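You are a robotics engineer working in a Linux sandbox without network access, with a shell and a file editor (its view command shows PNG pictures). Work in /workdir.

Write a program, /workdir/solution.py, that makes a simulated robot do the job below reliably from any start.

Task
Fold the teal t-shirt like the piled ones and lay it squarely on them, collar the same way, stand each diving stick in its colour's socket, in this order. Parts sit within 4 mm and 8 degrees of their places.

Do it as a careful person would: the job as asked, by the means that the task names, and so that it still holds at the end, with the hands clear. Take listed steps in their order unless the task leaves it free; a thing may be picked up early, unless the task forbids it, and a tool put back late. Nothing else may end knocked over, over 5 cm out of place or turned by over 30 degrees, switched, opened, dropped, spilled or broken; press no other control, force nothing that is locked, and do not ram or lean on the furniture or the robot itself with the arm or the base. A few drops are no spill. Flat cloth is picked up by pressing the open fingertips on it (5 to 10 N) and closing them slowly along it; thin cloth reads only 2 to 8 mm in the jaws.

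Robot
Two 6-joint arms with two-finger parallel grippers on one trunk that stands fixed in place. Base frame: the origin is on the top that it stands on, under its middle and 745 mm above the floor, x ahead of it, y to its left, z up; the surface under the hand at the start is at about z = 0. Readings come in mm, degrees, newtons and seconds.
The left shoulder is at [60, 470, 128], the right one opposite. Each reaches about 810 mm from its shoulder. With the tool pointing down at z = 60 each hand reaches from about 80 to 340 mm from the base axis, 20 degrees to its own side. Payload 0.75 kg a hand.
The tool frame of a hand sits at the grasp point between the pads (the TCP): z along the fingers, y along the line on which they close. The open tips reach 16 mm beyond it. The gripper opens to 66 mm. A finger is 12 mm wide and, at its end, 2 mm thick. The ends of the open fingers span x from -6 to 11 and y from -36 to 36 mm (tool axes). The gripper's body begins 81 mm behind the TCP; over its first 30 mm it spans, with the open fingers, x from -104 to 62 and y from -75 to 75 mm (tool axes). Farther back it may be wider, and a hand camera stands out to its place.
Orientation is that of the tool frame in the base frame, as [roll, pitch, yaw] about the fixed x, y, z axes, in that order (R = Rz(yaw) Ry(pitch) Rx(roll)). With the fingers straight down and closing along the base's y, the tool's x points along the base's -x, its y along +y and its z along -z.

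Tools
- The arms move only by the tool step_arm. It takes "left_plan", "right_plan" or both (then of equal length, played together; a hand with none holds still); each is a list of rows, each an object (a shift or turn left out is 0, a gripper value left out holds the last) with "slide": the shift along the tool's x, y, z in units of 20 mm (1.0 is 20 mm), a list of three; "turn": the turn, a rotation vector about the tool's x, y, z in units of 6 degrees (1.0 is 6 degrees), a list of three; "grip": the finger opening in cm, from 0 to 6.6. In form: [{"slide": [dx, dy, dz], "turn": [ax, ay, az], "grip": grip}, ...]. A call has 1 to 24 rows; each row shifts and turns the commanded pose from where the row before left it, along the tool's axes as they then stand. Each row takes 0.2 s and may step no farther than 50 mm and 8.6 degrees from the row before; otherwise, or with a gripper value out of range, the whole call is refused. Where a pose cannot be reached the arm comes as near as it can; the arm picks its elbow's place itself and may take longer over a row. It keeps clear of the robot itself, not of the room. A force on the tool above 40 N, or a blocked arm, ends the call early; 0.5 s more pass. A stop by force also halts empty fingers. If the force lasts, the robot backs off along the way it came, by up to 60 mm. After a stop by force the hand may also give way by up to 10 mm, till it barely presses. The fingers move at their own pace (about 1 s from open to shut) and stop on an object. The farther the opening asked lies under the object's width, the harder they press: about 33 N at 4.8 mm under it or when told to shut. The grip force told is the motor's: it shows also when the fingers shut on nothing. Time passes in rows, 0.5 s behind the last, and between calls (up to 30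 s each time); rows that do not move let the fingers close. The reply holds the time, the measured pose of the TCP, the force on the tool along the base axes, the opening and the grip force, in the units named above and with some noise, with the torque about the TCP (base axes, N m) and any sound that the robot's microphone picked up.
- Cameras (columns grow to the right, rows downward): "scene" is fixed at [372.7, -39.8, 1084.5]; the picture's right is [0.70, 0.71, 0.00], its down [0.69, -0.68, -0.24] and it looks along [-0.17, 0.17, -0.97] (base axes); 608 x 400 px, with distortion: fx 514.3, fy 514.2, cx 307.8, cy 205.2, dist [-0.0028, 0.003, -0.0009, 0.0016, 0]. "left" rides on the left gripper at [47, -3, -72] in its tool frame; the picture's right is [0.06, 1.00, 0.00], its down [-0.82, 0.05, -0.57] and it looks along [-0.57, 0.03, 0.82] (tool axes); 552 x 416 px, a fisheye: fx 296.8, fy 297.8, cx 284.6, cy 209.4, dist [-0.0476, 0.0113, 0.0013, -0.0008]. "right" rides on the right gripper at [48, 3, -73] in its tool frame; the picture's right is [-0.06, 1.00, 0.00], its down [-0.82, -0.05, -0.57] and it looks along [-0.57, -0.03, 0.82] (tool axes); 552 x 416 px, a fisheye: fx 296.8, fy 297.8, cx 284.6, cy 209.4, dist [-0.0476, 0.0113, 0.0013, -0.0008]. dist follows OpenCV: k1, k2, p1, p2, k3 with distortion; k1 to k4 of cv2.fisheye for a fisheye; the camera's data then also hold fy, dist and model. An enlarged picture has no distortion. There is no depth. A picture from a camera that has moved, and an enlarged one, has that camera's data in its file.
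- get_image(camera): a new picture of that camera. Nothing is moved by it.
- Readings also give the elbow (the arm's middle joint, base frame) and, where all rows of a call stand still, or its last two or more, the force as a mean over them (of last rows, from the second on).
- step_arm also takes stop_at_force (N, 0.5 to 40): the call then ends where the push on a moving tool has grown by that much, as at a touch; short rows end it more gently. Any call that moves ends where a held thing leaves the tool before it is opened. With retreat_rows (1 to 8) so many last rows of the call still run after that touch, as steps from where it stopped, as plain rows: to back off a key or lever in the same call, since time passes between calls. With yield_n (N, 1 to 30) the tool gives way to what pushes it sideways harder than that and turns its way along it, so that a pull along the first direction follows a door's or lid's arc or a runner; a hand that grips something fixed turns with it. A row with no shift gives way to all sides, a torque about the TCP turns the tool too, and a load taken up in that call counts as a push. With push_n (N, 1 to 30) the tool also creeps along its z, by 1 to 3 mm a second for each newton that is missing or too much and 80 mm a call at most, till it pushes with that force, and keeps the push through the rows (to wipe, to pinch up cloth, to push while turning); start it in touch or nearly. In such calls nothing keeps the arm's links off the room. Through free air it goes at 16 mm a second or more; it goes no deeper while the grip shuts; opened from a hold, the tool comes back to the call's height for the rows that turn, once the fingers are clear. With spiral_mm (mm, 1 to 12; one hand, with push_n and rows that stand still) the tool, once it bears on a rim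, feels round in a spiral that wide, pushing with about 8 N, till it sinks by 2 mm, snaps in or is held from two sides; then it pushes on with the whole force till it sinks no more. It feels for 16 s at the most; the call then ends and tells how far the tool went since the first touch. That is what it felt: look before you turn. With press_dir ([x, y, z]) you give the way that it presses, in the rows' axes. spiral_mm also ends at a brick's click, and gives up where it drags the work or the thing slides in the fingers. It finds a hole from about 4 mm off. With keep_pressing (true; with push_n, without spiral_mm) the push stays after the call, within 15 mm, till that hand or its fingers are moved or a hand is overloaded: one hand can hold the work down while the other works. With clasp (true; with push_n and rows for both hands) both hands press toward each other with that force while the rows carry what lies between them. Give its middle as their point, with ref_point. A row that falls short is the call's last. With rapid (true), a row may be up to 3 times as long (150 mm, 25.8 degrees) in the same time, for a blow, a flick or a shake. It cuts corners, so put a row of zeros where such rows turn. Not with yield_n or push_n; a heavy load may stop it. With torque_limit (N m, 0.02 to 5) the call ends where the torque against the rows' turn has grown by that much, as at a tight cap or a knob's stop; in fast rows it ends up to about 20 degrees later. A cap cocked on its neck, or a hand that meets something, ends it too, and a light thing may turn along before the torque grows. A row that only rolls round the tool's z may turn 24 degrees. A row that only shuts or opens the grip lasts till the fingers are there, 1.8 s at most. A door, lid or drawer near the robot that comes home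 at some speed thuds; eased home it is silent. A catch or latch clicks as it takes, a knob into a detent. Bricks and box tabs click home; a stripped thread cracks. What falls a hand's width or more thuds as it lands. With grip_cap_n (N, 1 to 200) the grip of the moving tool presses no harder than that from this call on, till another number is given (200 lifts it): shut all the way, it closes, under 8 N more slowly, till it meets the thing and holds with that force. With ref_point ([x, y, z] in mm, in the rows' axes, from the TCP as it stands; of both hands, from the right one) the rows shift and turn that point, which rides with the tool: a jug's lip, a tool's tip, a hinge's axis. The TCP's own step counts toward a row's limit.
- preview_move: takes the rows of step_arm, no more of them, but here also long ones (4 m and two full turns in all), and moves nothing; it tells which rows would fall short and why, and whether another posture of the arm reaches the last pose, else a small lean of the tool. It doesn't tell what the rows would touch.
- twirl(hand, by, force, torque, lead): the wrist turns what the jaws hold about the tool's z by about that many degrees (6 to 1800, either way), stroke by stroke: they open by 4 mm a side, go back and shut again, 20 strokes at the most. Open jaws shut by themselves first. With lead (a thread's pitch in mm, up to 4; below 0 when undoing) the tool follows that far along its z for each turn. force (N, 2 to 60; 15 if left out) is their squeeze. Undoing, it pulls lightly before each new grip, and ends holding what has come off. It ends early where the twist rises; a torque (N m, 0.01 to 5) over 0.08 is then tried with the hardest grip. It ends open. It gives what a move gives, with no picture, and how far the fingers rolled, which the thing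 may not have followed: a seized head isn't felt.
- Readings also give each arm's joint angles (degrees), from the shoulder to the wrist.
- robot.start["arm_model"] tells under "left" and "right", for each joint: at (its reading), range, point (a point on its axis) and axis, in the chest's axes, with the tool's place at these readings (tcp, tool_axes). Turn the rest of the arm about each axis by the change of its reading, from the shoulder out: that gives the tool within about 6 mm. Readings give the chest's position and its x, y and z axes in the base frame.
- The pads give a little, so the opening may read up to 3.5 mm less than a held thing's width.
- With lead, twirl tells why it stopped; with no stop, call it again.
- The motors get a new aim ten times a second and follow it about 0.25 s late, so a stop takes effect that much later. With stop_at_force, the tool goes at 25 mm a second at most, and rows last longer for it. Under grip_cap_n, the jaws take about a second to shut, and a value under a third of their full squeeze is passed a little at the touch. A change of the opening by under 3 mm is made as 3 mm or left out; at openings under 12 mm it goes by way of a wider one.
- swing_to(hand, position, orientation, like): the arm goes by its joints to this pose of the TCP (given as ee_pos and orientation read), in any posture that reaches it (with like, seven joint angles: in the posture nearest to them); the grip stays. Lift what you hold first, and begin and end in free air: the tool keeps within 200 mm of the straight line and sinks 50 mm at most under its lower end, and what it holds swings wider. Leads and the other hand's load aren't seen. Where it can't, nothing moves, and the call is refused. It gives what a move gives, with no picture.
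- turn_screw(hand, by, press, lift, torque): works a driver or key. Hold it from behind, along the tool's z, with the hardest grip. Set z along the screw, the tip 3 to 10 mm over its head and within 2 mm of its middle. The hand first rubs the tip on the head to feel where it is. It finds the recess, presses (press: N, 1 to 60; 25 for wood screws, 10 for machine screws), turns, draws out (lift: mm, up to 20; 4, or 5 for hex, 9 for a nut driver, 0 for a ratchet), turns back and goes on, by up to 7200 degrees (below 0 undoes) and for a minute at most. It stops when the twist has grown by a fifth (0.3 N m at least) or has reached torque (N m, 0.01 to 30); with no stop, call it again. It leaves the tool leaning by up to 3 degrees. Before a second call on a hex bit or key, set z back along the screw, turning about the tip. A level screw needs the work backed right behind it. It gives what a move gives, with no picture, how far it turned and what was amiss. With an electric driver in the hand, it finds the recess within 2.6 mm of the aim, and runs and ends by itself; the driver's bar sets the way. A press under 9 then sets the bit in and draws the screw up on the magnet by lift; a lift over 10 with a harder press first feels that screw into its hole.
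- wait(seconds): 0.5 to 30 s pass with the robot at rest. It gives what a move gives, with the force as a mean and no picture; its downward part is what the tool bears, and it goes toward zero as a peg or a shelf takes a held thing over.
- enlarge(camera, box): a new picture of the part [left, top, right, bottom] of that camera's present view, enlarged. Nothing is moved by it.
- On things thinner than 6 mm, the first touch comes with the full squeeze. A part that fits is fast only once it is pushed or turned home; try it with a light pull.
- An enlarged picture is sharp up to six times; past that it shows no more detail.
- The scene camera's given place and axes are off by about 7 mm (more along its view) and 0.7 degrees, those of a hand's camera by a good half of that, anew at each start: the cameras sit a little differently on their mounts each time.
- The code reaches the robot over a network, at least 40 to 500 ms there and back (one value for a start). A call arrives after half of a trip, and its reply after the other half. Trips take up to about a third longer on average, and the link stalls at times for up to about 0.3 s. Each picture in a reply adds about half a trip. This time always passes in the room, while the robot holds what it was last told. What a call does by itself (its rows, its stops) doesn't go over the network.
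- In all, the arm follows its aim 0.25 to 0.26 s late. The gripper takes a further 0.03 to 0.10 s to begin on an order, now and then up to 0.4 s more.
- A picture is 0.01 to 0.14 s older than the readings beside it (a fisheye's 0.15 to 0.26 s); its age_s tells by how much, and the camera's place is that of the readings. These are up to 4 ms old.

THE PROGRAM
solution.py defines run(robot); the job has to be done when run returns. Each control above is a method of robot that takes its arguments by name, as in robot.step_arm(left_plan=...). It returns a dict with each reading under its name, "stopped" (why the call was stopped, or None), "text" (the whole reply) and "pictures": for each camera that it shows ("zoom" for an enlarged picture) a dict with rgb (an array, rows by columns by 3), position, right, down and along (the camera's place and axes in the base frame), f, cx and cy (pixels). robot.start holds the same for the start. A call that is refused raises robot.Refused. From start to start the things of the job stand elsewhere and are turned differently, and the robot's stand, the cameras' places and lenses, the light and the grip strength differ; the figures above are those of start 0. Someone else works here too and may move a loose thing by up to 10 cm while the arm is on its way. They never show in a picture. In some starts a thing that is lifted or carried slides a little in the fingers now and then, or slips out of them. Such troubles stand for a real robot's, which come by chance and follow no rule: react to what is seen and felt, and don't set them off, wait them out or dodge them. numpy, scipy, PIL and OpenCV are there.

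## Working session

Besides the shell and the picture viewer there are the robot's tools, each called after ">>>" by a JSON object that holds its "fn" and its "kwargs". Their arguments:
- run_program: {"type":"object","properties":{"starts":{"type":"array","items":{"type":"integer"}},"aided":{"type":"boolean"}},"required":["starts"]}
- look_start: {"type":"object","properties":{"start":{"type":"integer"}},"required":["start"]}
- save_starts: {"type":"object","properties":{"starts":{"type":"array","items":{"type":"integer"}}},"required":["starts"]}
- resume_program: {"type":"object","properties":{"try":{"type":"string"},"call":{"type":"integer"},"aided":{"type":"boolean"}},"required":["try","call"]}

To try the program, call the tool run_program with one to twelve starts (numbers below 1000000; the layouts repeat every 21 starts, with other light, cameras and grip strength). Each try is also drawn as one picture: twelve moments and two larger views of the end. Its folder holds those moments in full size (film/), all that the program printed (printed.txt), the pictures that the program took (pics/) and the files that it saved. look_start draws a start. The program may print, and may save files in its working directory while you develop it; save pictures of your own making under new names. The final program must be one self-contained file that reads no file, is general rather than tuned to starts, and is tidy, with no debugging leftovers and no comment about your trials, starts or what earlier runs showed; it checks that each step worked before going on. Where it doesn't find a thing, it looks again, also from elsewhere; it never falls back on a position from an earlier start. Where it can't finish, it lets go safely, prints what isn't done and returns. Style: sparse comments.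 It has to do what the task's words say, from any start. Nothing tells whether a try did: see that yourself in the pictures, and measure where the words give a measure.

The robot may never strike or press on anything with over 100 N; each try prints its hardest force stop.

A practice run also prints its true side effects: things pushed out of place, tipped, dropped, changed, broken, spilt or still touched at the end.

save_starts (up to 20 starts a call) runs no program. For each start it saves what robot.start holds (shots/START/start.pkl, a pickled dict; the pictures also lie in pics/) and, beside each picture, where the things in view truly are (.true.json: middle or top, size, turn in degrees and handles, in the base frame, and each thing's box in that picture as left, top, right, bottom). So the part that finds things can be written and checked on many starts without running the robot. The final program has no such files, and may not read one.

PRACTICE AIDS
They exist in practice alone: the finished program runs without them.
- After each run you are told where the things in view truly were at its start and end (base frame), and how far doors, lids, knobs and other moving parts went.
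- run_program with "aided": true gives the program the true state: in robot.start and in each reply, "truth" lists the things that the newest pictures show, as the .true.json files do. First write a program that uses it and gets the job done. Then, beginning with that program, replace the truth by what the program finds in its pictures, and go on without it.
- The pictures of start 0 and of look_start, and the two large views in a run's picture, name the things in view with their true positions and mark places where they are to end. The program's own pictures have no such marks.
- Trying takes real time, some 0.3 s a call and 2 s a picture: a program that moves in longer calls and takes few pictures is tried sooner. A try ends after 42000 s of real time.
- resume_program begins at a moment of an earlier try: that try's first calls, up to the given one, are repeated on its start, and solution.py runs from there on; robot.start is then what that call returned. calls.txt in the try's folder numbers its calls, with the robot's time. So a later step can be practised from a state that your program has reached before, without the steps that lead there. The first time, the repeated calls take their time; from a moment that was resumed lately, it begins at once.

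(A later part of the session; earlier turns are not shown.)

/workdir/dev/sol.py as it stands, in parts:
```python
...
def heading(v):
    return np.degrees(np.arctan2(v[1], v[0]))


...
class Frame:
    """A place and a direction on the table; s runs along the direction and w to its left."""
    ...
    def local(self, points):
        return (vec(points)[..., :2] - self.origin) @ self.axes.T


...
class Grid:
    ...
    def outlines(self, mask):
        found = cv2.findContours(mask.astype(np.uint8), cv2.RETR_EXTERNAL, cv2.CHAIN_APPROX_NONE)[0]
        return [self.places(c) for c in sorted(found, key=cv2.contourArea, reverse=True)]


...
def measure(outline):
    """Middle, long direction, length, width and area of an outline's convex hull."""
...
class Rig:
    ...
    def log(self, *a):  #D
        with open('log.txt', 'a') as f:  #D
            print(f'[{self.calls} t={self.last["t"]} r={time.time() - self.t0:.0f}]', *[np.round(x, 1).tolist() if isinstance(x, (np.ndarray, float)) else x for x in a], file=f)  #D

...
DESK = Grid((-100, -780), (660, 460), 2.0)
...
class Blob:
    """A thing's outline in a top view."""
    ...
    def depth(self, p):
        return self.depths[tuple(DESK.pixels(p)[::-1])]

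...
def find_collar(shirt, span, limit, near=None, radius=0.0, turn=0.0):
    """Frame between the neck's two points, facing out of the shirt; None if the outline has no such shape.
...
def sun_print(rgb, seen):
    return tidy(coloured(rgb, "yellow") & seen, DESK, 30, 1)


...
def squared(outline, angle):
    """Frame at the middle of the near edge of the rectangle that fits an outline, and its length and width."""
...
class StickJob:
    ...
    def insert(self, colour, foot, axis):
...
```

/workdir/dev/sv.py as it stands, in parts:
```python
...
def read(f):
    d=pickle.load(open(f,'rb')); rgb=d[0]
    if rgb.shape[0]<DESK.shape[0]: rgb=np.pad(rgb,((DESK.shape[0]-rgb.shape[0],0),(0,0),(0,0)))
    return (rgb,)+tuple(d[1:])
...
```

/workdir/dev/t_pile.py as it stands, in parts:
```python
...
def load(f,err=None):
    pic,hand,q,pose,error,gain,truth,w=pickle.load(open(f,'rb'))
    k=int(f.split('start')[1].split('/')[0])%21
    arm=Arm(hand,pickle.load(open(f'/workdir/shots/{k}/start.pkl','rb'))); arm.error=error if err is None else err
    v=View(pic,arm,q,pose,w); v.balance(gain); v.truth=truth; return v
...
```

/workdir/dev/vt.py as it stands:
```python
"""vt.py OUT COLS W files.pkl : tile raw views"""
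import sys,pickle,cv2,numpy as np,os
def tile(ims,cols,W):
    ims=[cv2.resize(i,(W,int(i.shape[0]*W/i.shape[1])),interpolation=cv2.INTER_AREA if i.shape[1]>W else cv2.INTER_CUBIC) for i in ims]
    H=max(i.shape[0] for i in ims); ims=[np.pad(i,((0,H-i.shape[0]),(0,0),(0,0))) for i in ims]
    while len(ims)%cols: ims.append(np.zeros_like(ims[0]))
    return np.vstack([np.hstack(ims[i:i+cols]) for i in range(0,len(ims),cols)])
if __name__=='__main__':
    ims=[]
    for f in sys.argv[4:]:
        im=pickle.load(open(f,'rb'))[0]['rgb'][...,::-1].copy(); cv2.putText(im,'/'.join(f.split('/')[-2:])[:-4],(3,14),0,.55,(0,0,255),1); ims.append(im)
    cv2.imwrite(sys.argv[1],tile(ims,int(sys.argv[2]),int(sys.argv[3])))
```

```bash
cd /workdir/dev && cat src/f_sticks.py src/z_main.py
```

```text
# ---------------------------------------------------------------- standing the sticks

GRIP_FROM_MIDDLE, STICK_OPENING, BORE = 42.0, 36.0, 10.6


def column(p, top, radius):
    return [vec(*(p[:2] + radius * bearing(a)), z) for z in np.arange(top, 0, -18) for a in range(0, 360, 60)]


def socket_mouth(view, colour, near, radius=45):
    """Middle of the coloured ring round a socket's empty bore; None if no such ring is near."""
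    grid = Grid(near - radius, near + radius, 0.5)
    mask = coloured(view.top(grid, SOCKET_TOP)[0], colour, 0.75).astype(np.float32)
    r = np.hypot(*np.mgrid[-20:20.1:0.5, -20:20.1:0.5])
    rim, bore, beyond = (r > BORE) & (r < BORE + 3), r < BORE, (r > 18) & (r < 20)
    kernel = rim / rim.sum() - bore / bore.sum() - 0.2 * beyond / beyond.sum()
    fit = cv2.filter2D(mask, -1, kernel.astype(np.float32), borderType=cv2.BORDER_CONSTANT)
    socket_mouth.fit = fit.max()  #D
    best = grid.xy.reshape(-1, 2)[fit.argmax()]
    return grid.xy[(fit > fit.max() - 0.04) & (norm(grid.xy - best, axis=2) < 5)].mean(0) if fit.max() > 0.42 else None


def end_of_stick(view, rim, outward):
    """Line of sight to the edge of a held stick's end, looked for round the place rim; None if it is not clear."""
    eye = view.pose()[0]
    across = unit(np.cross(outward, rim - eye))
    ahead = unit(np.cross(rim - eye, across))
    t, u = np.mgrid[-15:11:0.25, -20:20:0.25]
    rgb = view.sample(rim + t[..., None] * ahead + u[..., None] * across)[0]
    inner = (abs(t + 7.5) < 4.5) & (abs(u) < 4)
    inner &= np.ptp(rgb, axis=2) >= np.median(np.ptp(rgb[inner], axis=1))
    hue, saturation, _ = cv2.cvtColor(np.median(rgb[inner], 0)[None, None], cv2.COLOR_RGB2HSV)[0, 0]
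    hsv = cv2.cvtColor(rgb, cv2.COLOR_RGB2HSV)
    like = (abs(wrap(hsv[..., 0] - hue)) < 18 - 11 * saturation) & (hsv[..., 1] > 0.6 * saturation) & (abs(u) < 16)
    like = cv2.morphologyEx(cv2.medianBlur(like.astype(np.uint8), 7), cv2.MORPH_OPEN, np.ones((1, 17)))
    labels = cv2.connectedComponents(cv2.morphologyEx(like, cv2.MORPH_CLOSE, np.ones((11, 1))))[1]
    body = labels == 1 + np.bincount(labels[inner], minlength=2)[1:].argmax()
    end_of_stick.dbg = (rgb, body)  #D
    end = t[body].max(initial=-15)
    if saturation < 0.2 or not -10 < end < 9 or not (body & (t < end - 4)).any():
        return None
    return unit(rim + ahead * end + across * u[body & (abs(t - end + 4) < 2)].mean() - eye)


def stick_in_hand(view, foot, axis):
    """Foot and direction of the held stick, fitted to where its two ends show in the picture."""
    eye = view.pose()[0]
    across = unit(np.cross(axis, eye - foot))
    basis, lever = vec(axis, np.cross(across, axis), across), STICK_LENGTH / 2 + GRIP_FROM_MIDDLE

    def placed(x):
        lean = unit(axis + x[3:] * (0.06, 0.035) @ basis[1:])
        return foot + axis * lever + x[:3] * (6, 2.5, 2) @ basis - lean * lever, lean

    def rims(x):
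        end, lean = placed(x)
        return end + basis[1] * STICK_AXIS, end + lean * STICK_LENGTH - basis[1] * STICK_AXIS

    rays = [end_of_stick(view, rim, axis * sign) for rim, sign in zip(rims(np.zeros(5)), (-1, 1))]
    stick_in_hand.ends = [ray is not None for ray in rays]  #D
    stick_in_hand.dbg = [(end_of_stick(view, rim, axis * sign), end_of_stick.dbg)[1] for rim, sign in zip(rims(np.zeros(5)), (-1, 1))]  #D
    fit = least_squares(lambda x: np.hstack([x] + [np.cross(rim - eye, ray) / 0.5 for rim, ray in zip(rims(x), rays)
                                                   if ray is not None]), np.zeros(5))
    return placed(fit.x)


class StickJob:
    """What is known of the sticks and their sockets, and the steps to stand them."""

    def __init__(self, rig, marks, pile):
        self.rig, self.arm, self.pile = rig, rig.arms["left"], pile
        self.holes = {c: p[:2] for (kind, c), p in marks.items() if kind == "socket"}
        self.lying = {c: (p[:2], vec(0, 1)) for (kind, c), p in marks.items() if kind == "stick"}
        self.standing = set()

    def obstacles(self, but):
        points = column(self.arm.shoulder, 130, 75) + column(vec(0, 0), 500, 25)
        for colour, p in self.holes.items():
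            points += column(p, SOCKET_TOP, 15) + (column(p, STICK_LENGTH + 6, 9) if colour in self.standing else [])
        for colour, (p, along) in self.lying.items():
            points += [at(p + along * s + left_of(along) * w, z) for s in range(-60, 61, 12)
                       for w, z in ((-9, 8), (0, 16), (9, 8)) if colour != but]
        if self.pile is not None:
            points += [at(self.pile.place(s, w), PILE_TOP + 45) for s in np.linspace(0, PILE_LENGTH, 9)
                       for w in np.linspace(-PILE_WIDTH / 2, PILE_WIDTH / 2, 7)]
        return vec(points)

    def note_sticks(self, view):
        lying = {c: stick for c, stick in lying_sticks(view).items() if c not in self.standing}
        self.lying.update(lying)
        return lying

    def note_sockets(self, seen):
        """The stand is rigid, so the sockets out of sight move with those that were seen."""
        both = [c for c in seen if c in self.holes]
        if both:
            old, new = (vec([places[c] for c in both]) @ (1, 1j) for places in (self.holes, seen))
            twist = np.angle(np.vdot(old - old.mean(), new - new.mean())) if len(both) > 1 else 0.0
            for colour, p in self.holes.items():
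                moved = (complex(*p) - old.mean()) * np.exp(1j * twist) + new.mean()
                self.holes[colour] = vec(moved.real, moved.imag)
        self.holes.update(seen)

    def mouths(self, view, radius):
        seen = {c: socket_mouth(view, c, self.holes.get(c, self.stand()), radius) for c in STICKS if c not in self.standing}
        return {c: p for c, p in seen.items() if p is not None}

    def stand(self):
        return np.mean(list(self.holes.values()), 0) if self.holes else vec(270, 350)

    def find_socket(self, colour):
        for roll, shift in ((0, (0, 0)), (60, (0, 0)), (0, (60, 0)), (0, (0, -110)), (0, (0, 110)), (0, (-60, 0))):
            view = look_at(self.rig, "left", at(self.holes.get(colour, self.stand()) + shift, SOCKET_TOP), 290,
                           roll=roll, lowest=200)
            seen = self.mouths(view, 150) if view is not None else {}
            self.note_sockets(seen)
            if colour in seen:
                return True
        return False

    def find_stick(self, colour):
        """Look at a lying stick from above, searching the table if it is not where it was."""
        spots = [self.lying[colour][0]] * 2 if colour in self.lying else []
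        spots += [self.stand() + (90, 0), (420, 330), (420, 130), (280, 520), (400, -30), (200, 250), (200, 130),
                  (130, 330), (400, -200)]
        for i, spot in enumerate(spots):
            for _ in range(2):
                view = look_at(self.rig, "left", at(spot, STICK_AXIS), 270 if i < 2 else 340, roll=50 * (i == 1), lowest=180)
                if view is None or colour not in self.note_sticks(view):
                    break
                if norm(self.lying[colour][0] - spot) < 70:
                    return True
                spot = self.lying[colour][0]
        return False

    def upright(self, colour, held, foot, points):
        """Clearance and tool frame of the best way to stand the held stick in its socket."""
        best = (-np.inf, None)
        for azimuth in range(-180, 180, 10):
            frame = spin("z", azimuth) @ held
            low, high = ((at(self.holes[colour], z) - frame @ foot, frame) for z in (4, 150))
            if self.arm.easy(low, 10) and self.arm.easy(high, 10):
                q = self.arm.inverse(low)
                score = min(clearance(low, points, STICK_OPENING), 20) - np.abs(q[[3, 5]]).sum() / 60
                best = max(best, (score, frame), key=lambda option: option[0])
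        return best

    def plan(self, colour):
        """Grasp near one end with the fingers leaning along the stick, so that they lean when it stands too."""
        middle, along = self.lying[colour]
        points, options = self.obstacles(colour), []
        for top, dip in itertools.product((along, -along), (45, 55, 65, 75)):
            pose = by_tips(at(middle + top * (GRIP_FROM_MIDDLE - 5), 5), aim(heading(-top), dip))
            if self.arm.easy(pose, 10) and self.arm.easy((pose[0] + UP * 60, pose[1]), 10):
                foot = pose[1].T @ (at(middle - top * STICK_LENGTH / 2, STICK_AXIS) - pose[0])
                score, _ = self.upright(colour, aim(0, dip + 90), foot, points)
                options.append((min(score, clearance(pose, points, STICK_OPENING)) - (dip - 45) / 5, top, pose))
        self.rig.log('plan', colour, [round(o[0]) if np.isfinite(o[0]) else None for o in options])  #D
        best = max(options, key=lambda option: option[0], default=[-np.inf])
        return best[1:] if np.isfinite(best[0]) else None

    def holding(self):
        return 10 < self.rig.width("left") < 24

    def still_there(self, colour, top):
        """Whether the end of the stick that is about to be grasped shows where it was seen."""
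        view, end = self.rig.look("left"), self.lying[colour][0] + top * STICK_LENGTH / 2
        shares = []
        for ahead, heights in ((0, (5, 8, 11)), (22, (0, 2, 4))):
            rgb, seen = view.sample(vec([[at(end + top * ahead + left_of(top) * w, z) for w in range(-4, 5, 2)] for z in heights]))
            shares.append((coloured(rgb, colour, 0.75) & seen).mean())
        self.rig.log('  there', colour, vec(shares) * 100)  #D
        return shares[0] > 0.4 > shares[1]

    def pick(self, colour, wary):
        """Returns the held stick's foot and direction in the tool's axes; None if it was not taken."""
        rig, plan = self.rig, self.plan(colour)
        if plan is None:
            return None
        top, (p, frame) = plan
        rig.move(left=[(at(p, 190), frame, STICK_OPENING), (p + UP * 14, frame)])
        rig.settle(2.5, 2, left=(p + UP * 14, frame))
        rig.state('over', ['left'])  #D
        if wary and not self.still_there(colour, top):
            rig.move(left=(at(p, 170), frame))
            return None
        for _ in range(3):
            rig.step({"left": [row()] * 7}, push_n=6, press_dir=(frame.T @ -UP).tolist())
            rig.state('touch', ['left'])  #D
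            if rig.tips("left")[2] < 12:
                break
        rig.grip(["left"], 0, 1)
        rig.state('shut', ['left'])  #D
        p, frame = rig.pose("left")
        level = unit(np.cross(frame[:, 1], UP))
        axis = frame.T @ level * np.sign(level[:2] @ top)
        foot = frame.T @ (at(self.lying[colour][0] - top * STICK_LENGTH / 2, rig.tips("left")[2] + 1) - p) * [1, 0, 1]
        if not self.holding():
            rig.grip(["left"], STICK_OPENING, 1)
        rig.move(left=(at(p, 170), frame))
        rig.state('lifted', ['left'])  #D
        return (foot, axis) if self.holding() else None

    def hover(self, colour, foot, axis):
        """Hold the stick upright beside its socket and see where both are.

        Returns the tool's frame and the stick's foot and axis; no frame if the stick has slid or the socket is lost.
        """
        rig = self.rig
        for _ in range(3):
            side = unit(vec(0, 1, 0) - axis * axis[1])
            frame = self.upright(colour, vec(np.cross(side, axis), side, axis), foot, self.obstacles(colour))[1]
            if frame is None:
                break
            here, aside = rig.pose("left"), unit(frame[:2] @ (vec(-47, 0, 72) + foot)) * 17
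            goal = at(self.holes[colour] + aside, 142) - frame @ foot, frame
            rig.move(left=[(at(here[0], max(here[0][2], 250)), here[1]), (goal[0] + UP * 15, frame), goal])
            rig.settle(4, 2, left=goal)
            rig.state('high', ['left'])  #D
            if not self.holding():
                break
            view, (p, now) = rig.look("left"), rig.pose("left")
            end, lean = stick_in_hand(view, p + now @ foot, now @ axis)
            rig.log('  in hand', end - p - now @ foot, np.degrees(norm(lean - now @ axis)), stick_in_hand.ends)  #D
            if norm(end - p - now @ foot) > 7.5 or np.degrees(norm(lean - now @ axis)) > 3.2:
                break
            foot, axis = now.T @ (end - p), now.T @ lean
            mouth = socket_mouth(view, colour, self.holes[colour])
            rig.log('  mouth', None if mouth is None else mouth - self.holes[colour], socket_mouth.fit)  #D
            if mouth is None:
                if not self.find_socket(colour):
                    break
                continue
            shift = norm(mouth - self.holes[colour])
            self.note_sockets({colour: mouth})
            if shift < 10:
                return turned(np.degrees(np.cross(frame @ axis, UP))) @ frame, foot, axis
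        return None, foot, axis

    def insert(self, colour, foot, axis):
        rig = self.rig
        for _ in range(3):
            frame, foot, axis = self.hover(colour, foot, axis)
            if frame is None:
                break
            sight = frame @ (foot - (47, 0, -72))
            sight, across = sight / -sight[2], unit(np.cross(sight, UP))
            for shift in (0 * UP, 0 * UP, np.cross(across, UP) * 3, np.cross(across, UP) * -3, across * 3, across * -3):
                goal = at(self.holes[colour], SOCKET_TOP + 8) + shift - frame @ foot, frame
                rig.move(left=(goal[0] + UP * 6, frame))
                rig.settle(1.0, 3, left=goal)
                self.log_hover(colour, goal, foot)  #D
                height = self.press(frame, foot)
                if not self.holding():
                    return False
                if height < 17:
                    p, now = rig.pose("left")
                    rig.grip(["left"], STICK_OPENING, 1)
                    rig.move(left=[(p - now[:, 2] * 40 + UP * 10, now), (at(p - now[:, 2] * 50, 220), now)])
                    return True
                if height < SOCKET_TOP - 9:
                    break
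                foot = foot + frame.T @ sight * np.clip(height - SOCKET_TOP, -8, 8)
            rig.move(left=(rig.pose("left")[0] + UP * 60, frame))
        self.lay_down(colour)
        return False

    def log_hover(self, colour, goal, foot):  #D
        rig = self.rig  #D
        if not rig.truth: return  #D
        rig.look('left')  #D
        SOCK = {'purple': (-50, -25), 'green': (-50, 25), 'pink': (0, -25), 'yellow': (0, 25), 'blue': (50, -25), 'red': (50, 25)}  #D
        st, t = rig.truth['diving stick stand'], rig.truth[colour + ' diving stick']  #D
        p, now = rig.pose('left')  #D
        rig.log('  low', 'off', (p + now @ foot) - at(self.holes[colour], SOCKET_TOP), 'TRUE', t['centre'][:2] - vec(st['centre'][:2]) - spin('z', wrap(st['yaw'], 90))[:2, :2] @ SOCK[colour], t['foot_top_z'][0] - 36, 'tilt', t['tilt'], 'cam', unit((now @ (vec(47, 0, -72) - foot))[:2]))  #D

    def press(self, frame, foot):
        """Press the held stick gently down till it sinks no more; returns the height of its foot."""
        height = np.inf
        for _ in range(5):
            self.rig.step({"left": [row()] * 8}, push_n=5, press_dir=(frame.T @ -UP).tolist())
            p, now = self.rig.pose("left")
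            before, height = height, (p + now @ foot)[2]
            self.rig.log('  pressed', height, self.rig.force('left'), self.rig.width('left'))  #D
            if height < 9 or height > before - 2:
                break
        return height

    def lay_down(self, colour):
        """Put a stick that is still in the hand back where it lay."""
        rig = self.rig
        plan = self.plan(colour) if self.holding() else None
        if plan is not None:
            p, frame = plan[1]
            here = rig.pose("left")
            rig.move(left=[(at(here[0], 260), here[1]), (at(p, 200), frame), (p + UP * 25, frame)])
            rig.step({"left": [row()] * 12}, push_n=3, press_dir=(frame.T @ -UP).tolist())
            rig.grip(["left"], STICK_OPENING, 1)
            rig.move(left=(at(p, 190), frame))

    def check(self):
        """Forget the sticks whose tops do not show above their sockets."""
        unseen = set(self.standing)
        for roll in (0, 60, -60):
            view = look_at(self.rig, "left", at(self.stand(), 100), 230, roll=roll, lowest=220) if unseen else None
            for colour in list(unseen) if view is not None else []:
                grid = Grid(self.holes[colour] - 14, self.holes[colour] + 14, 1)
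                mask, disc = coloured(view.top(grid, STICK_LENGTH + 6)[0], colour, 0.75), grid.disc(10)
                cover = cv2.filter2D(mask.astype(np.float32), -1, disc / disc.sum())[5:-5, 5:-5].max()
                self.rig.log('check', colour, float(cover) * 100)  #D
                if cover > 0.9:
                    unseen.remove(colour)
        self.standing -= unseen

    def stand_up(self, colour):
        for tries_left in (2, 1, 0):
            if not (colour in self.holes or self.find_socket(colour)) or not self.find_stick(colour):
                return
            held = self.pick(colour, wary=tries_left > 0)
            if held is not None and self.insert(colour, *held):
                self.standing.add(colour)
                self.lying.pop(colour)
                return

    def run(self):
        for _ in range(3):
            for colour in ("pink", "yellow", "green", "purple", "red", "blue"):
                if colour not in self.standing:
                    self.stand_up(colour)
            self.check()
            if len(self.standing) == len(STICKS):
                return
            if time.time() - self.rig.t0 > 8500: break  #D
        raise Trouble("not standing in their sockets: the " + ", ".join(set(STICKS) - self.standing) + " stick")


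# ---------------------------------------------------------------- the job

def stand_clear(rig):
    """Open the fingers and take both hands out of the way."""
    for hand in ("right", "left"):
        p, frame = rig.pose(hand)
        if rig.width(hand) < 30:
            rig.grip([hand], 40, 1)
        rig.move(**{hand: [(at(p, max(p[2], 240)), frame), park(rig, hand)]})


def run(robot):
    rig, marks, shirt = Rig(robot), {}, None
    V.update(VARIANTS.get(int(os.getcwd().split('start')[-1]) % 21, {})); rig.log(V)  #D
    for part in ("t-shirt", "diving sticks"):
        try:
            marks = marks or calibrate(rig)
            if part == "t-shirt":
                shirt = ShirtJob(rig, marks)
                shirt.run()
            else:
                StickJob(rig, marks, shirt and shirt.pile).run()
        except (Trouble, robot.Refused) as trouble:
            rig.log('TROUBLE', trouble)  #D
            print(f"Not done ({part}): {trouble}")
        except Exception as e:  #D
            import traceback; rig.log(traceback.format_exc()); print('EXC', repr(e)[:100], [(x.name, x.lineno) for x in traceback.extract_tb(e.__traceback__)][-2:])  #D
        stand_clear(rig)
    rig.log('END', [(n, t.get('centre'), t.get('tilt')) for n, t in rig.truth.items()])  #D


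VARIANTS = {k: dict(trail=t, over=o, sleeve=z) for k, (t, o, z) in {  #D
    0: (40, 32, 135), 3: (0, 32, 135), 4: (40, 26, 135), 5: (0, 26, 110), 7: (40, 38, 110), 10: (40, 32, 110),  #D
    11: (0, 38, 135), 12: (40, 26, 110), 13: (40, 32, 150), 14: (0, 32, 150), 17: (40, 32, 135), 20: (0, 32, 110)}.items()}  #D
```

```bash
cd /workdir/dev && cat fake3.py; cat seq.py; ls /workdir/runs | tail -14; grep -E "FOLD|HALF|TRANSFER|RESULT|sides|  body" /workdir/runs/015_start95/log.txt | cut -c1-230
```

```text
"""fake3.py K.. : dry run of the whole job with a staged polygon for the cloth"""
import sys,os,inspect; sys.path.insert(0,'/workdir/dev')
import sol; from sol import *
from fake2 import Fake
def go(k):
    d=f'/tmp/fake_start{k}'; os.system(f'rm -rf {d}'); os.makedirs(d); os.chdir(d); f=Fake(k); f.start['truth']=[]
    t=f.T['teal t-shirt']; c=vec(t['centre'][:2]); F=Frame(c,heading(vec(t['neck'][:2])-c))
    f.poly=F.places([(135,0),(60,80),(-60,100),(-120,60),(-120,-30),(-60,-80),(70,-70)]); f.cloth=lambda s:s.poly; f.folds=0
    sym=lambda h:h+[(s,-w) for s,w in h[::-1]]; neck=[(401,60),(410,49),(402,35),(395,20),(393,0.1)]
    def release(self,hands,opening):
        st={x.function:x.frame for x in inspect.stack()}; job=st['run'].f_locals['shirt']
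        if 'draw_out' in st: f.poly=job.bed.places([(15,0),(-200,65),(-410,75),(-440,-10),(-280,-55),(-275,-105),(-45,-50)])
        elif 'lay_by_diagonal' in st: f.poly=job.slant.places([(-22,0),(425,0),(440,170),(360,220),(330,160),(112,270)])
        elif 'lay_by_hem' in st: f.poly=job.lane.places(sym([(0,150),(230,150),(221,192),(320,230),(357,150)]+neck))
        elif 'fold_in' in st:
            f.folds+=1; hem=f.folds>=2; sl=f.folds>=4
            if f.folds%2==0: f.poly=job.lane.places(sym([(0,82 if hem else 150)]+([(387,88)] if sl else [(230,150),(221,192),(320,230),(357,150)])+neck))
        elif 'fold_half' in st: f.poly=job.lane.places(sym([(178,92),(387,88)]+neck))
        elif 'lay_on_pile' in st: f.poly=job.pile.places([(410-s,w) for s,w in sym([(178,92),(387,88)]+neck)]); f.done=True
        old(self,hands,opening)
    Hands.release=release; sol.face_up=lambda s:getattr(f,'done',False); StickJob.still_there=lambda *a:True
    gi=f.get_image; f.get_image=lambda camera:{'pictures':gi(camera)['pictures']}
    if 'sticks' not in sys.argv: StickJob.run=lambda s:None
    else: ShirtJob.run=lambda s:None; f.cloth=None; ShirtJob.look=lambda s,x=None:type('B',(),{'views':[]})
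    sol.run(f); print(k,'end',f.c['t'],getattr(f,'done',0),flush=True)
old=Hands.release
if __name__=='__main__':
    for k in [int(a) for a in sys.argv[1:] if a.isdigit()]: go(k)
"""seq.py OUT RUN W N from_tag starts.. : per start one row with the N shirt surveys from the one just before the first from_tag on"""
import sys,re; sys.path.insert(0,'/workdir/dev')
from sv import *
out,run,W,N,tag=sys.argv[1:6]; ims=[]; R=int(os.environ.get('R',290))
for k in sys.argv[6:]:
    d=f'/workdir/runs/{run}_start{k}'; L=open(d+'/log.txt').read().split('\n'); fs=[]; on=False
    for i,l in enumerate(L):
        if '] survey' in l and '] pile' not in L[i+1]:
            f=f'{d}/s{int(l[1:].split()[0]):03d}.pkl'; fs=fs+[f] if on else [f]
        if re.search(tag,l): on=True
    fs=fs[:int(N)] if on else []
    ims+=[draw(f,R=R) for f in fs]+[np.zeros((2*R,2*R,3),np.uint8)]*(int(N)-len(fs))
cv2.imwrite(out,tile(ims,int(N),int(W)))
014_start15
014_start20
015_start101
015_start104
015_start84
015_start87
015_start88
015_start89
015_start91
015_start94
015_start95
015_start96
015_start97
015_start98
[100 t=195.0 r=1813]   body [186.0, -252.4] 19.7 reach [75.6, 91.9, 55.6] face up False
[100 t=195.0 r=1813] FOLD 1 at -8.0 149.8 line 77.2 free 59.6
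[107 t=207.6 r=1955] FOLD -1 at -8.3 -145.3 line -74.8 free 57.5
[119 t=224.3 r=2159]   sides [(85, -76), (93, -85), (101, -95), (109, -106), (120, -179), (188, -222), (203, -213), (184, -177), (116, -107)] s -28.4 412.2
[119 t=224.3 r=2159] FOLD 1 at 271.3 192.4 line 85.0 free 94.4
[127 t=242.7 r=2450] FOLD -1 at 266.0 -224.0 line -85.0 free 126.0
[139 t=265.2 r=2746]   sides [(80, -81), (91, -90), (100, -95), (107, -93), (111, -94), (108, -93), (105, -90), (97, -85), (90, -79)] s -27.9 412.2
[139 t=265.2 r=2746] FOLD 1 at 212.1 101.9 line 85.0 free 8
[151 t=281.5 r=2953]   sides [(85, -77), (95, -87), (104, -92), (108, -91), (109, -91), (112, -88), (110, -85), (104, -79), (98, -72)] s -25.9 409.2
[151 t=281.5 r=2953] HALF [-7.3, -1.3] [54.4, -62.6] to [338.3, 332.3]
[166 t=313.4 r=3394]   sides [(107, -107), (107, -97), (103, -91), (96, -86), (91, -78)] s 170.7 411.1
[170 t=320.4 r=3411] TRANSFER size 244.3 201.8 angle 6.0 bias [0.0, 0.0]
[189 t=359.8 r=4224] RESULT size [237.1, 205.1] overhang far,left,near,right [-3.0, 12.1, 8.8, 6.5] angle -2.0 collar [-9.9, 3.0] 2.20369 face True
```

```bash
cd /workdir/dev && R=270 python seq.py /tmp/a.png 015 300 6 '  body' 95 89 84 97 && echo ok
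```

```text
ok
```

View /tmp/a.png

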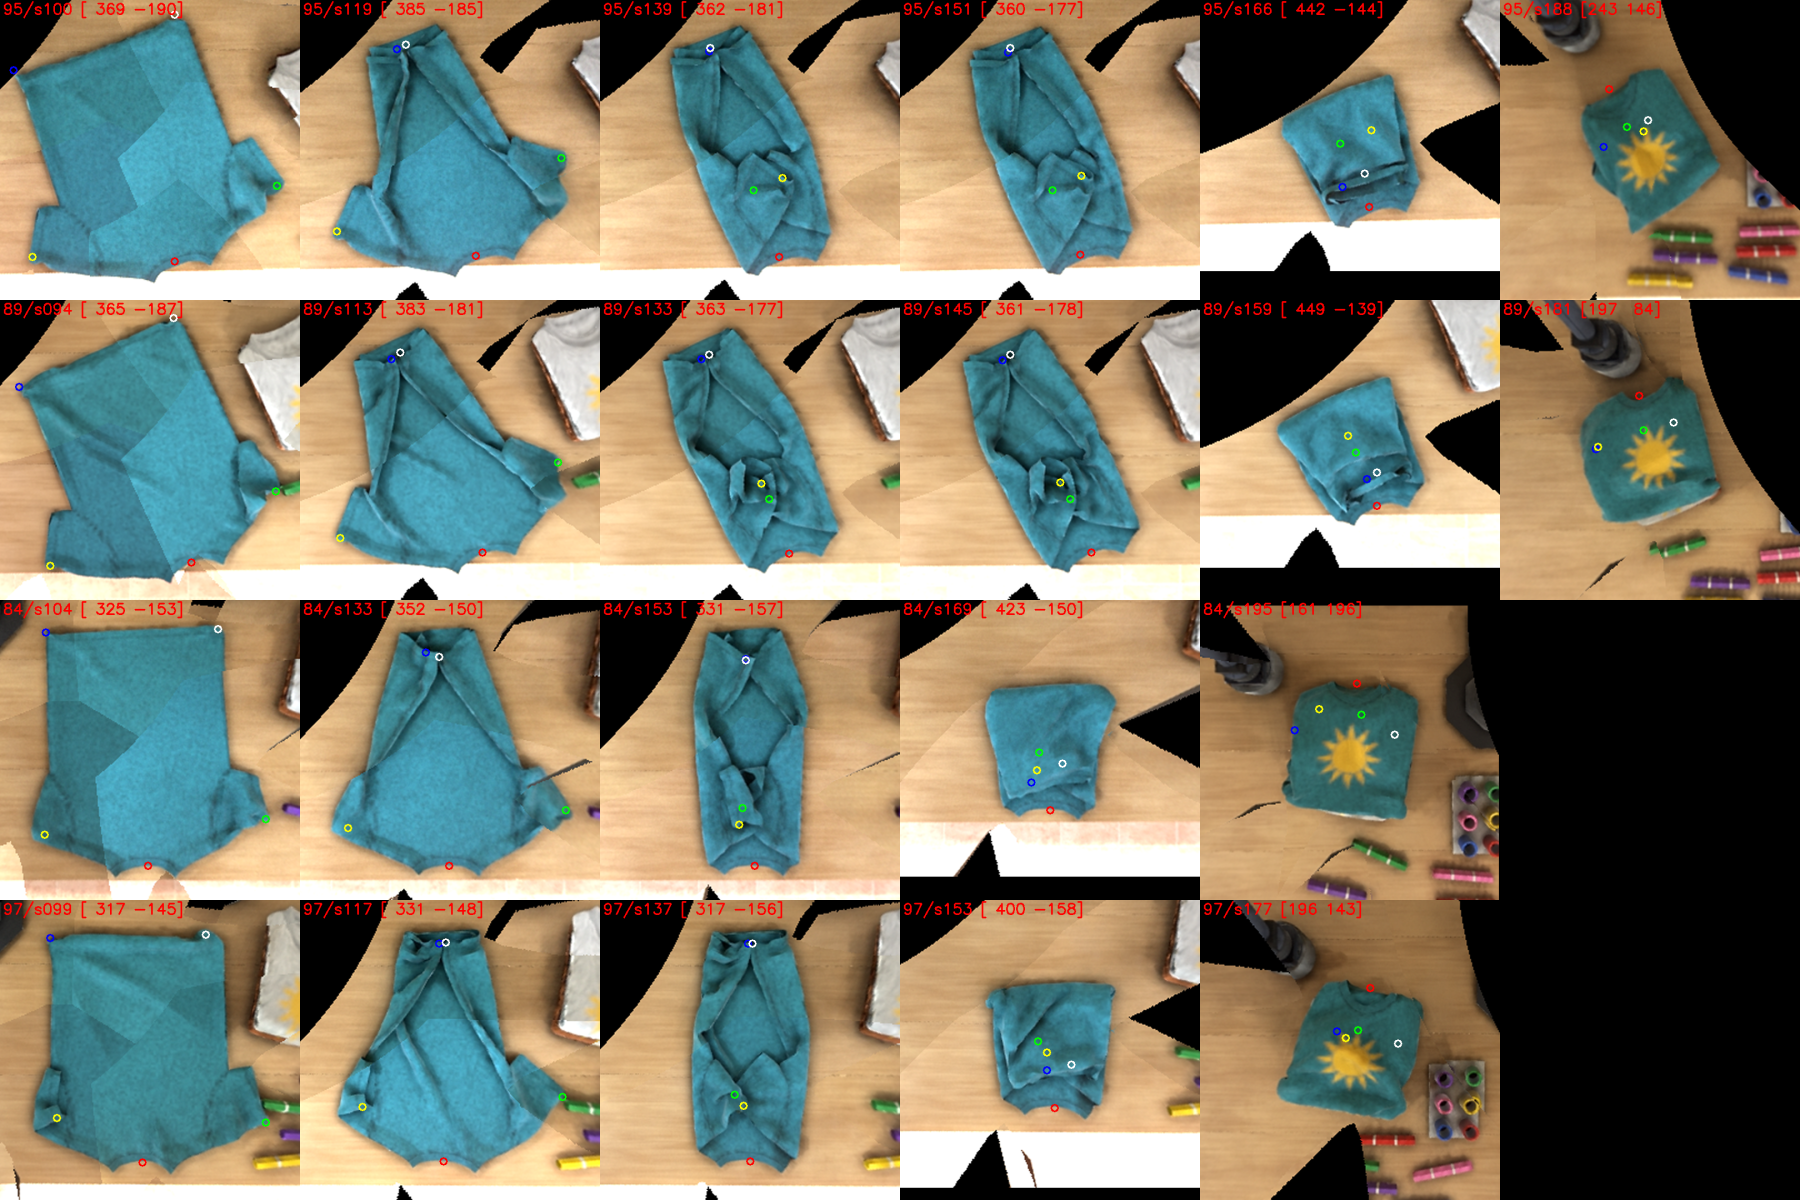

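```bash
cd /workdir/dev && cat sv.py | head -30; cat > t_sun.py <<'E'
import sys,glob,re; sys.path.insert(0,'/workdir/dev')
from sol import *
for k in (84,89,95,97,104,94,91,87,88):
    d=f'/workdir/runs/015_start{k}'; L=open(d+'/log.txt').read().split('\n')
    for i,l in enumerate(L):
        if '] survey left' in l:
            rgb,o,t,z=pickle.load(open(f'{d}/s{int(l[1:].split()[0]):03d}.pkl','rb')); rgb=rgb.astype(np.float32); seen=rgb.max(2)>0
            b=Blob(o,rgb,seen); suns=[s for s in DESK.outlines(sun_print(rgb,seen)) if b.depth(s.mean(0))>10]
            if not suns: continue
            m=measure(suns[0])[0]; F,Ln,W=squared(b.outline,heading(m-b.middle)); s,w=F.local(b.outline).T
            c=find_collar(b,75,4.5,Frame(F.origin,F.angle+180),45,20)
            print(k,'pile' if '] pile' in L[i+1] else 'teal',round(Ln),round(W),'ptp',np.ptp(s).round(),np.ptp(w).round(),'sun from near tip',(F.local(m)-(s.min(),0)).round(),'sun in collar',c and c.local(m).round(), 'fill',round(b.area/np.ptp(s)/np.ptp(w),2))
E
python t_sun.py; grep -h "TRUE {" /workdir/runs/015_start95/log.txt | cut -c1-900
```

```text
"""sv.py OUT COLS W files(sNNN.pkl) : tile surveys with truth"""
import sys,pickle; sys.path.insert(0,'/workdir/dev')
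from sol import *
from vt import tile
def read(f):
    d=pickle.load(open(f,'rb')); rgb=d[0]
    if rgb.shape[0]<DESK.shape[0]: rgb=np.pad(rgb,((DESK.shape[0]-rgb.shape[0],0),(0,0),(0,0)))
    return (rgb,)+tuple(d[1:])
def blob(f):
    rgb,o,t,z=read(f)[:4]; b=Blob(o,rgb.astype(np.float32),np.ones(DESK.shape,bool)); b.truth=t; return b
def draw(f,marks=(),R=290,lines=()):
    rgb,o,t,z=read(f)[:4]; S=2
    im=cv2.resize(np.clip(rgb[...,::-1]*1.35,0,255).astype(np.uint8),None,fx=S,fy=S,interpolation=cv2.INTER_CUBIC)
    if t:
        for q,col in zip(t['own_corners']+[t['neck']],[(255,0,0),(255,255,255),(0,255,0),(0,255,255),(0,0,255)]): cv2.circle(im,tuple(map(int,DESK.pixels(q)*S)),6,col,2)
    px=lambda q:(((vec(q)[...,:2]-DESK.low)/DESK.step)[...,::-1]*S).round().astype(np.int32)
    for q in marks: cv2.drawMarker(im,tuple(map(int,px(q))),(255,0,255),0,14,2)
    for l in lines: cv2.polylines(im,[px(l)],False,(0,255,255),1)
    c=DESK.pixels((o.max(0)+o.min(0))/2)*S; im=np.pad(im,((R,R),(R,R),(0,0)))[c[1]:c[1]+2*R,c[0]:c[0]+2*R].copy()
    cv2.putText(im,f.split('start')[-1][:-4]+' '+str(o.mean(0).round().astype(int)),(5,25),0,.9,(0,0,255),2); return im
if __name__=='__main__':
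    cv2.imwrite(sys.argv[1],tile([draw(f) for f in sys.argv[4:]],int(sys.argv[2]),int(sys.argv[3])))
84 pile 211 176 ptp 216.0 181.0 sun from near tip [162.   0.] sun in collar [-172.  -11.] fill 0.93
84 pile 213 176 ptp 218.0 180.0 sun from near tip [164.  -0.] sun in collar [-172.  -17.] fill 0.94
84 pile 212 176 ptp 217.0 180.0 sun from near tip [163.  -0.] sun in collar [-171.   13.] fill 0.94
84 teal 225 214 ptp 232.0 222.0 sun from near tip [130.  -3.] sun in collar [-128.   -2.] fill 0.91
89 pile 210 178 ptp 215.0 182.0 sun from near tip [162.   1.] sun in collar [-170.   14.] fill 0.93
89 pile 211 177 ptp 215.0 181.0 sun from near tip [162.  -0.] sun in collar [-170.   10.] fill 0.93
89 teal 226 225 ptp 234.0 244.0 sun from near tip [129.   8.] sun in collar [-126.   -0.] fill 0.79
95 pile 211 176 ptp 215.0 181.0 sun from near tip [161.  -0.] sun in collar [-171.   16.] fill 0.94
95 pile 211 177 ptp 217.0 181.0 sun from near tip [163.   0.] sun in collar [-170.  -14.] fill 0.93
95 pile 211 178 ptp 216.0 181.0 sun from near tip [163.   0.] sun in collar [-171.   13.] fill 0.94
95 teal 232 190 ptp 244.0 206.0 sun from near tip [144. -12.] sun in collar [-145.   20.] fill 0.85
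97 pile 212 177 ptp 217.0 181.0 sun from near tip [163.  -1.] sun in collar [-171.    9.] fill 0.94
97 pile 212 178 ptp 217.0 182.0 sun from near tip [164.   1.] sun in collar [-172.   -9.] fill 0.94
97 teal 220 211 ptp 229.0 231.0 sun from near tip [136.  -4.] sun in collar [-138.    4.] fill 0.86
104 pile 211 176 ptp 215.0 180.0 sun from near tip [161.  -0.] sun in collar [-170.    5.] fill 0.94
104 pile 212 177 ptp 217.0 181.0 sun from near tip [163.  -0.] sun in collar [-173.   15.] fill 0.94
104 pile 212 178 ptp 215.0 182.0 sun from near tip [162.   0.] sun in collar [-172.   11.] fill 0.94
104 teal 229 207 ptp 236.0 218.0 sun from near tip [130.   2.] sun in collar [-138.   15.] fill 0.91
94 pile 214 182 ptp 219.0 187.0 sun from near tip [165.   0.] sun in collar [-171.    5.] fill 0.93
94 pile 213 181 ptp 218.0 185.0 sun from near tip [164.   0.] sun in collar [-172.   -3.] fill 0.94
94 pile 213 182 ptp 216.0 186.0 sun from near tip [163.   1.] sun in collar [-172.   14.] fill 0.94
94 teal 221 234 ptp 227.0 243.0 sun from near tip [122.   1.] sun in collar [-121.   23.] fill 0.9
91 pile 212 175 ptp 216.0 179.0 sun from near tip [162.  -1.] sun in collar [-171.   16.] fill 0.94
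91 pile 211 176 ptp 216.0 181.0 sun from near tip [162.   0.] sun in collar [-171.  -16.] fill 0.94
91 teal 225 214 ptp 239.0 242.0 sun from near tip [121.   1.] sun in collar [-120.  -17.] fill 0.76
87 pile 213 178 ptp 217.0 182.0 sun from near tip [163.  -1.] sun in collar [-172.   13.] fill 0.94
87 pile 212 178 ptp 217.0 183.0 sun from near tip [164.   0.] sun in collar [-172.  -16.] fill 0.93
87 teal 264 218 ptp 282.0 232.0 sun from near tip [185.   9.] sun in collar None fill 0.79
88 pile 212 178 ptp 217.0 182.0 sun from near tip [163.   0.] sun in collar [-172.    8.] fill 0.94
88 pile 213 177 ptp 217.0 181.0 sun from near tip [164.  -0.] sun in collar [-173.  -16.] fill 0.94
88 teal 259 224 ptp 273.0 236.0 sun from near tip [163.  -2.] sun in collar [-131.    9.] fill 0.82
[189 t=359.8 r=4224]    TRUE {'name': 'teal t-shirt', 'centre': [247.0, 151.0, 56.0], 'corners': [[93.0, 175.0, 47.0], [176.0, 21.0, 26.0], [384.0, 117.0, 66.0], [264.0, 277.0, 73.0]], 'top_z': 81.0, 'own_corners': [[240.0, 69.0, 52.0], [193.0, 148.0, 47.0], [203.0, 110.0, 44.0], [212.0, 139.0, 58.0]], 'lies_open': 0.32, 'neck': [136.0, 78.0, 22.0]} {'name': 'folded white t-shirt', 'centre': [240.0, 145.0, 31.0], 'size': [189.0, 229.0, 21.0], 'yaw': 123.0, 'tilt': 0, 'foot_top_z': [21.0, 42.0]}
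```

```bash
cd /workdir/dev && cat t_tail2.py | head -30; grep -hE "TRANSFER|  grips|HALF" /workdir/runs/015_start{84,89,97,104,94,91}/log.txt | cut -c1-150; grep -h "goal" /workdir/runs/015_start{84,89}/log.txt | cut -c1-170 | tail -16
```

```text
import sys,re,glob; sys.path.insert(0,'/workdir/dev')
from sv import *
for d in [d for r in sys.argv[1:] for d in sorted(glob.glob(f'/workdir/runs/{r}_start*'))]:
    L=open(d+'/log.txt').read().split('\n'); f=None
    for i,l in enumerate(L):
        if '] survey right' in l: f=f'{d}/s{int(l[1:].split()[0]):03d}.pkl'
        if 'DIAGONAL' in l:
            v=[float(x) for x in re.findall(r'-?\d+\.\d+',l.split('DIAGONAL')[1])]; b=blob(f); head=vec(v[:2]); T=vec(b.truth['own_corners'][0][:2])
            ax=heading(b.middle-head)
            print(d[-8:], 'depth',round(float(b.depth(T))),[round(norm(b.farthest(bearing(ax+a))-T)) for a in (0,10,20,25,30,35,40,45,50,55,60)], round(norm(T-head)), round(heading(T-b.middle)-ax)); break
[153 t=288.8 r=3049] HALF [-13.2, -11.2] [57.1, -53.1] to [344.2, 342.2]
[175 t=338.4 r=3584] TRANSFER size 239.0 204.2 angle 2.0 bias [0.0, 0.0]
[175 t=338.4 r=3584]   grips [27.4, 14.4] [98.4, -83.2] free [194.8, 207.8]
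[145 t=291.9 r=2962] HALF [-5.0, 1.3] [52.8, -66.4] to [336.0, 329.7]
[163 t=330.4 r=3420] TRANSFER size 231.7 201.3 angle -3.0 bias [0.0, 0.0]
[163 t=330.4 r=3420]   grips [14.2, 27.1] [90.1, -102.4] free [203.8, 190.9]
[137 t=278.5 r=2761] HALF [-2.3, -0.5] [58.7, -47.3] to [333.3, 331.5]
[159 t=324.3 r=3184] TRANSFER size 242.8 207.1 angle 3.0 bias [0.0, 0.0]
[159 t=324.3 r=3184]   grips [23.4, 19.4] [97.9, -92.3] free [201.6, 205.6]
[141 t=231.1 r=2385] HALF [-7.6, 7.6] [49.7, -44.5] to [338.6, 323.4]
[163 t=269.3 r=2846] TRANSFER size 242.6 203.1 angle 1.0 bias [0.0, 0.0]
[163 t=269.3 r=2846]   grips [26.8, 18.0] [100.0, -85.9] free [197.4, 206.2]
[160 t=263.9 r=2973] HALF [19.7, 9.8] [50.9, -78.0] to [311.3, 321.2]
[178 t=298.0 r=3430] TRANSFER size 241.6 221.7 angle -4.0 bias [0.0, 0.0]
[178 t=298.0 r=3430]   grips [16.1, 29.2] [95.4, -95.9] free [207.3, 194.2]
[138 t=282.6 r=2846] HALF [-3.7, 4.5] [47.4, -87.6] to [334.7, 326.5]
[158 t=328.1 r=3345] TRANSFER size 238.5 209.3 angle 8.0 bias [0.0, 0.0]
[158 t=328.1 r=3345]   grips [27.9, 19.8] [100.9, -84.9] free [191.0, 199.1]
[93 t=190.1 r=1774]    goal [128.0, -31.0, 22.0] [128.0, -309.0, 22.0] off [-0.0, 1.6, -5.8] [0.2, -1.3, -2.3]
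[110 t=217.7 r=1967]    goal [158.8, -149.4, 24.0] off [-0.5, -0.1, -2.9]
[127 t=245.7 r=2408]    goal [160.1, -184.2, 24.0] off [0.7, -0.1, 2.3]
[139 t=266.9 r=2728]    goal [432.8, -173.8, 24.0] off [-0.8, 0.4, -1.3]
[147 t=280.9 r=2972]    goal [434.0, -148.7, 24.0] off [1.1, -2.5, -0.3]
[162 t=311.0 r=3360]    goal [481.2, -101.0, 33.7] [483.3, -211.1, 33.7] off [-1.5, 1.4, -10.4] [-0.5, -0.2, -2.4]
[186 t=370.5 r=4235]    goal [261.2, 274.2, 66.0] [240.5, 93.4, 66.0] off [-0.6, -0.7, -0.6] [-2.7, -0.2, -12.5]
[63 t=133.7 r=1190]    goal [488.1, -51.9, 25.0] [290.0, -395.0, 25.0] off [-0.5, -1.5, 1.6] [1.1, 1.8, 1.5]
[83 t=175.6 r=1755]    goal [119.9, -135.7, 22.0] [233.0, -389.7, 22.0] off [1.7, -0.2, -2.1] [1.7, 1.3, 0.2]
[99 t=204.2 r=1951]    goal [192.6, -228.5, 24.0] off [-3.8, -0.9, 0.1]
[107 t=221.3 r=2152]    goal [208.8, -266.2, 24.0] off [0.4, 0.5, -1.0]
[119 t=242.8 r=2398]    goal [450.2, -143.3, 24.0] off [-2.5, 0.6, -3.3]
[127 t=260.8 r=2650]    goal [431.2, -134.4, 24.0] off [0.3, -0.6, -0.8]
[139 t=281.6 r=2882]    goal [341.4, -112.2, 24.0] off [-1.7, -1.7, -0.9]
[154 t=312.4 r=3261]    goal [464.4, -67.6, 32.9] [505.9, -179.6, 32.9] off [-2.4, 0.5, -4.6] [1.6, 0.2, -2.9]
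[174 t=356.6 r=3984]    goal [252.2, 202.3, 66.0] [315.0, 19.9, 66.0] off [-0.9, -1.6, 5.1] [1.7, 2.5, 2.5]
```

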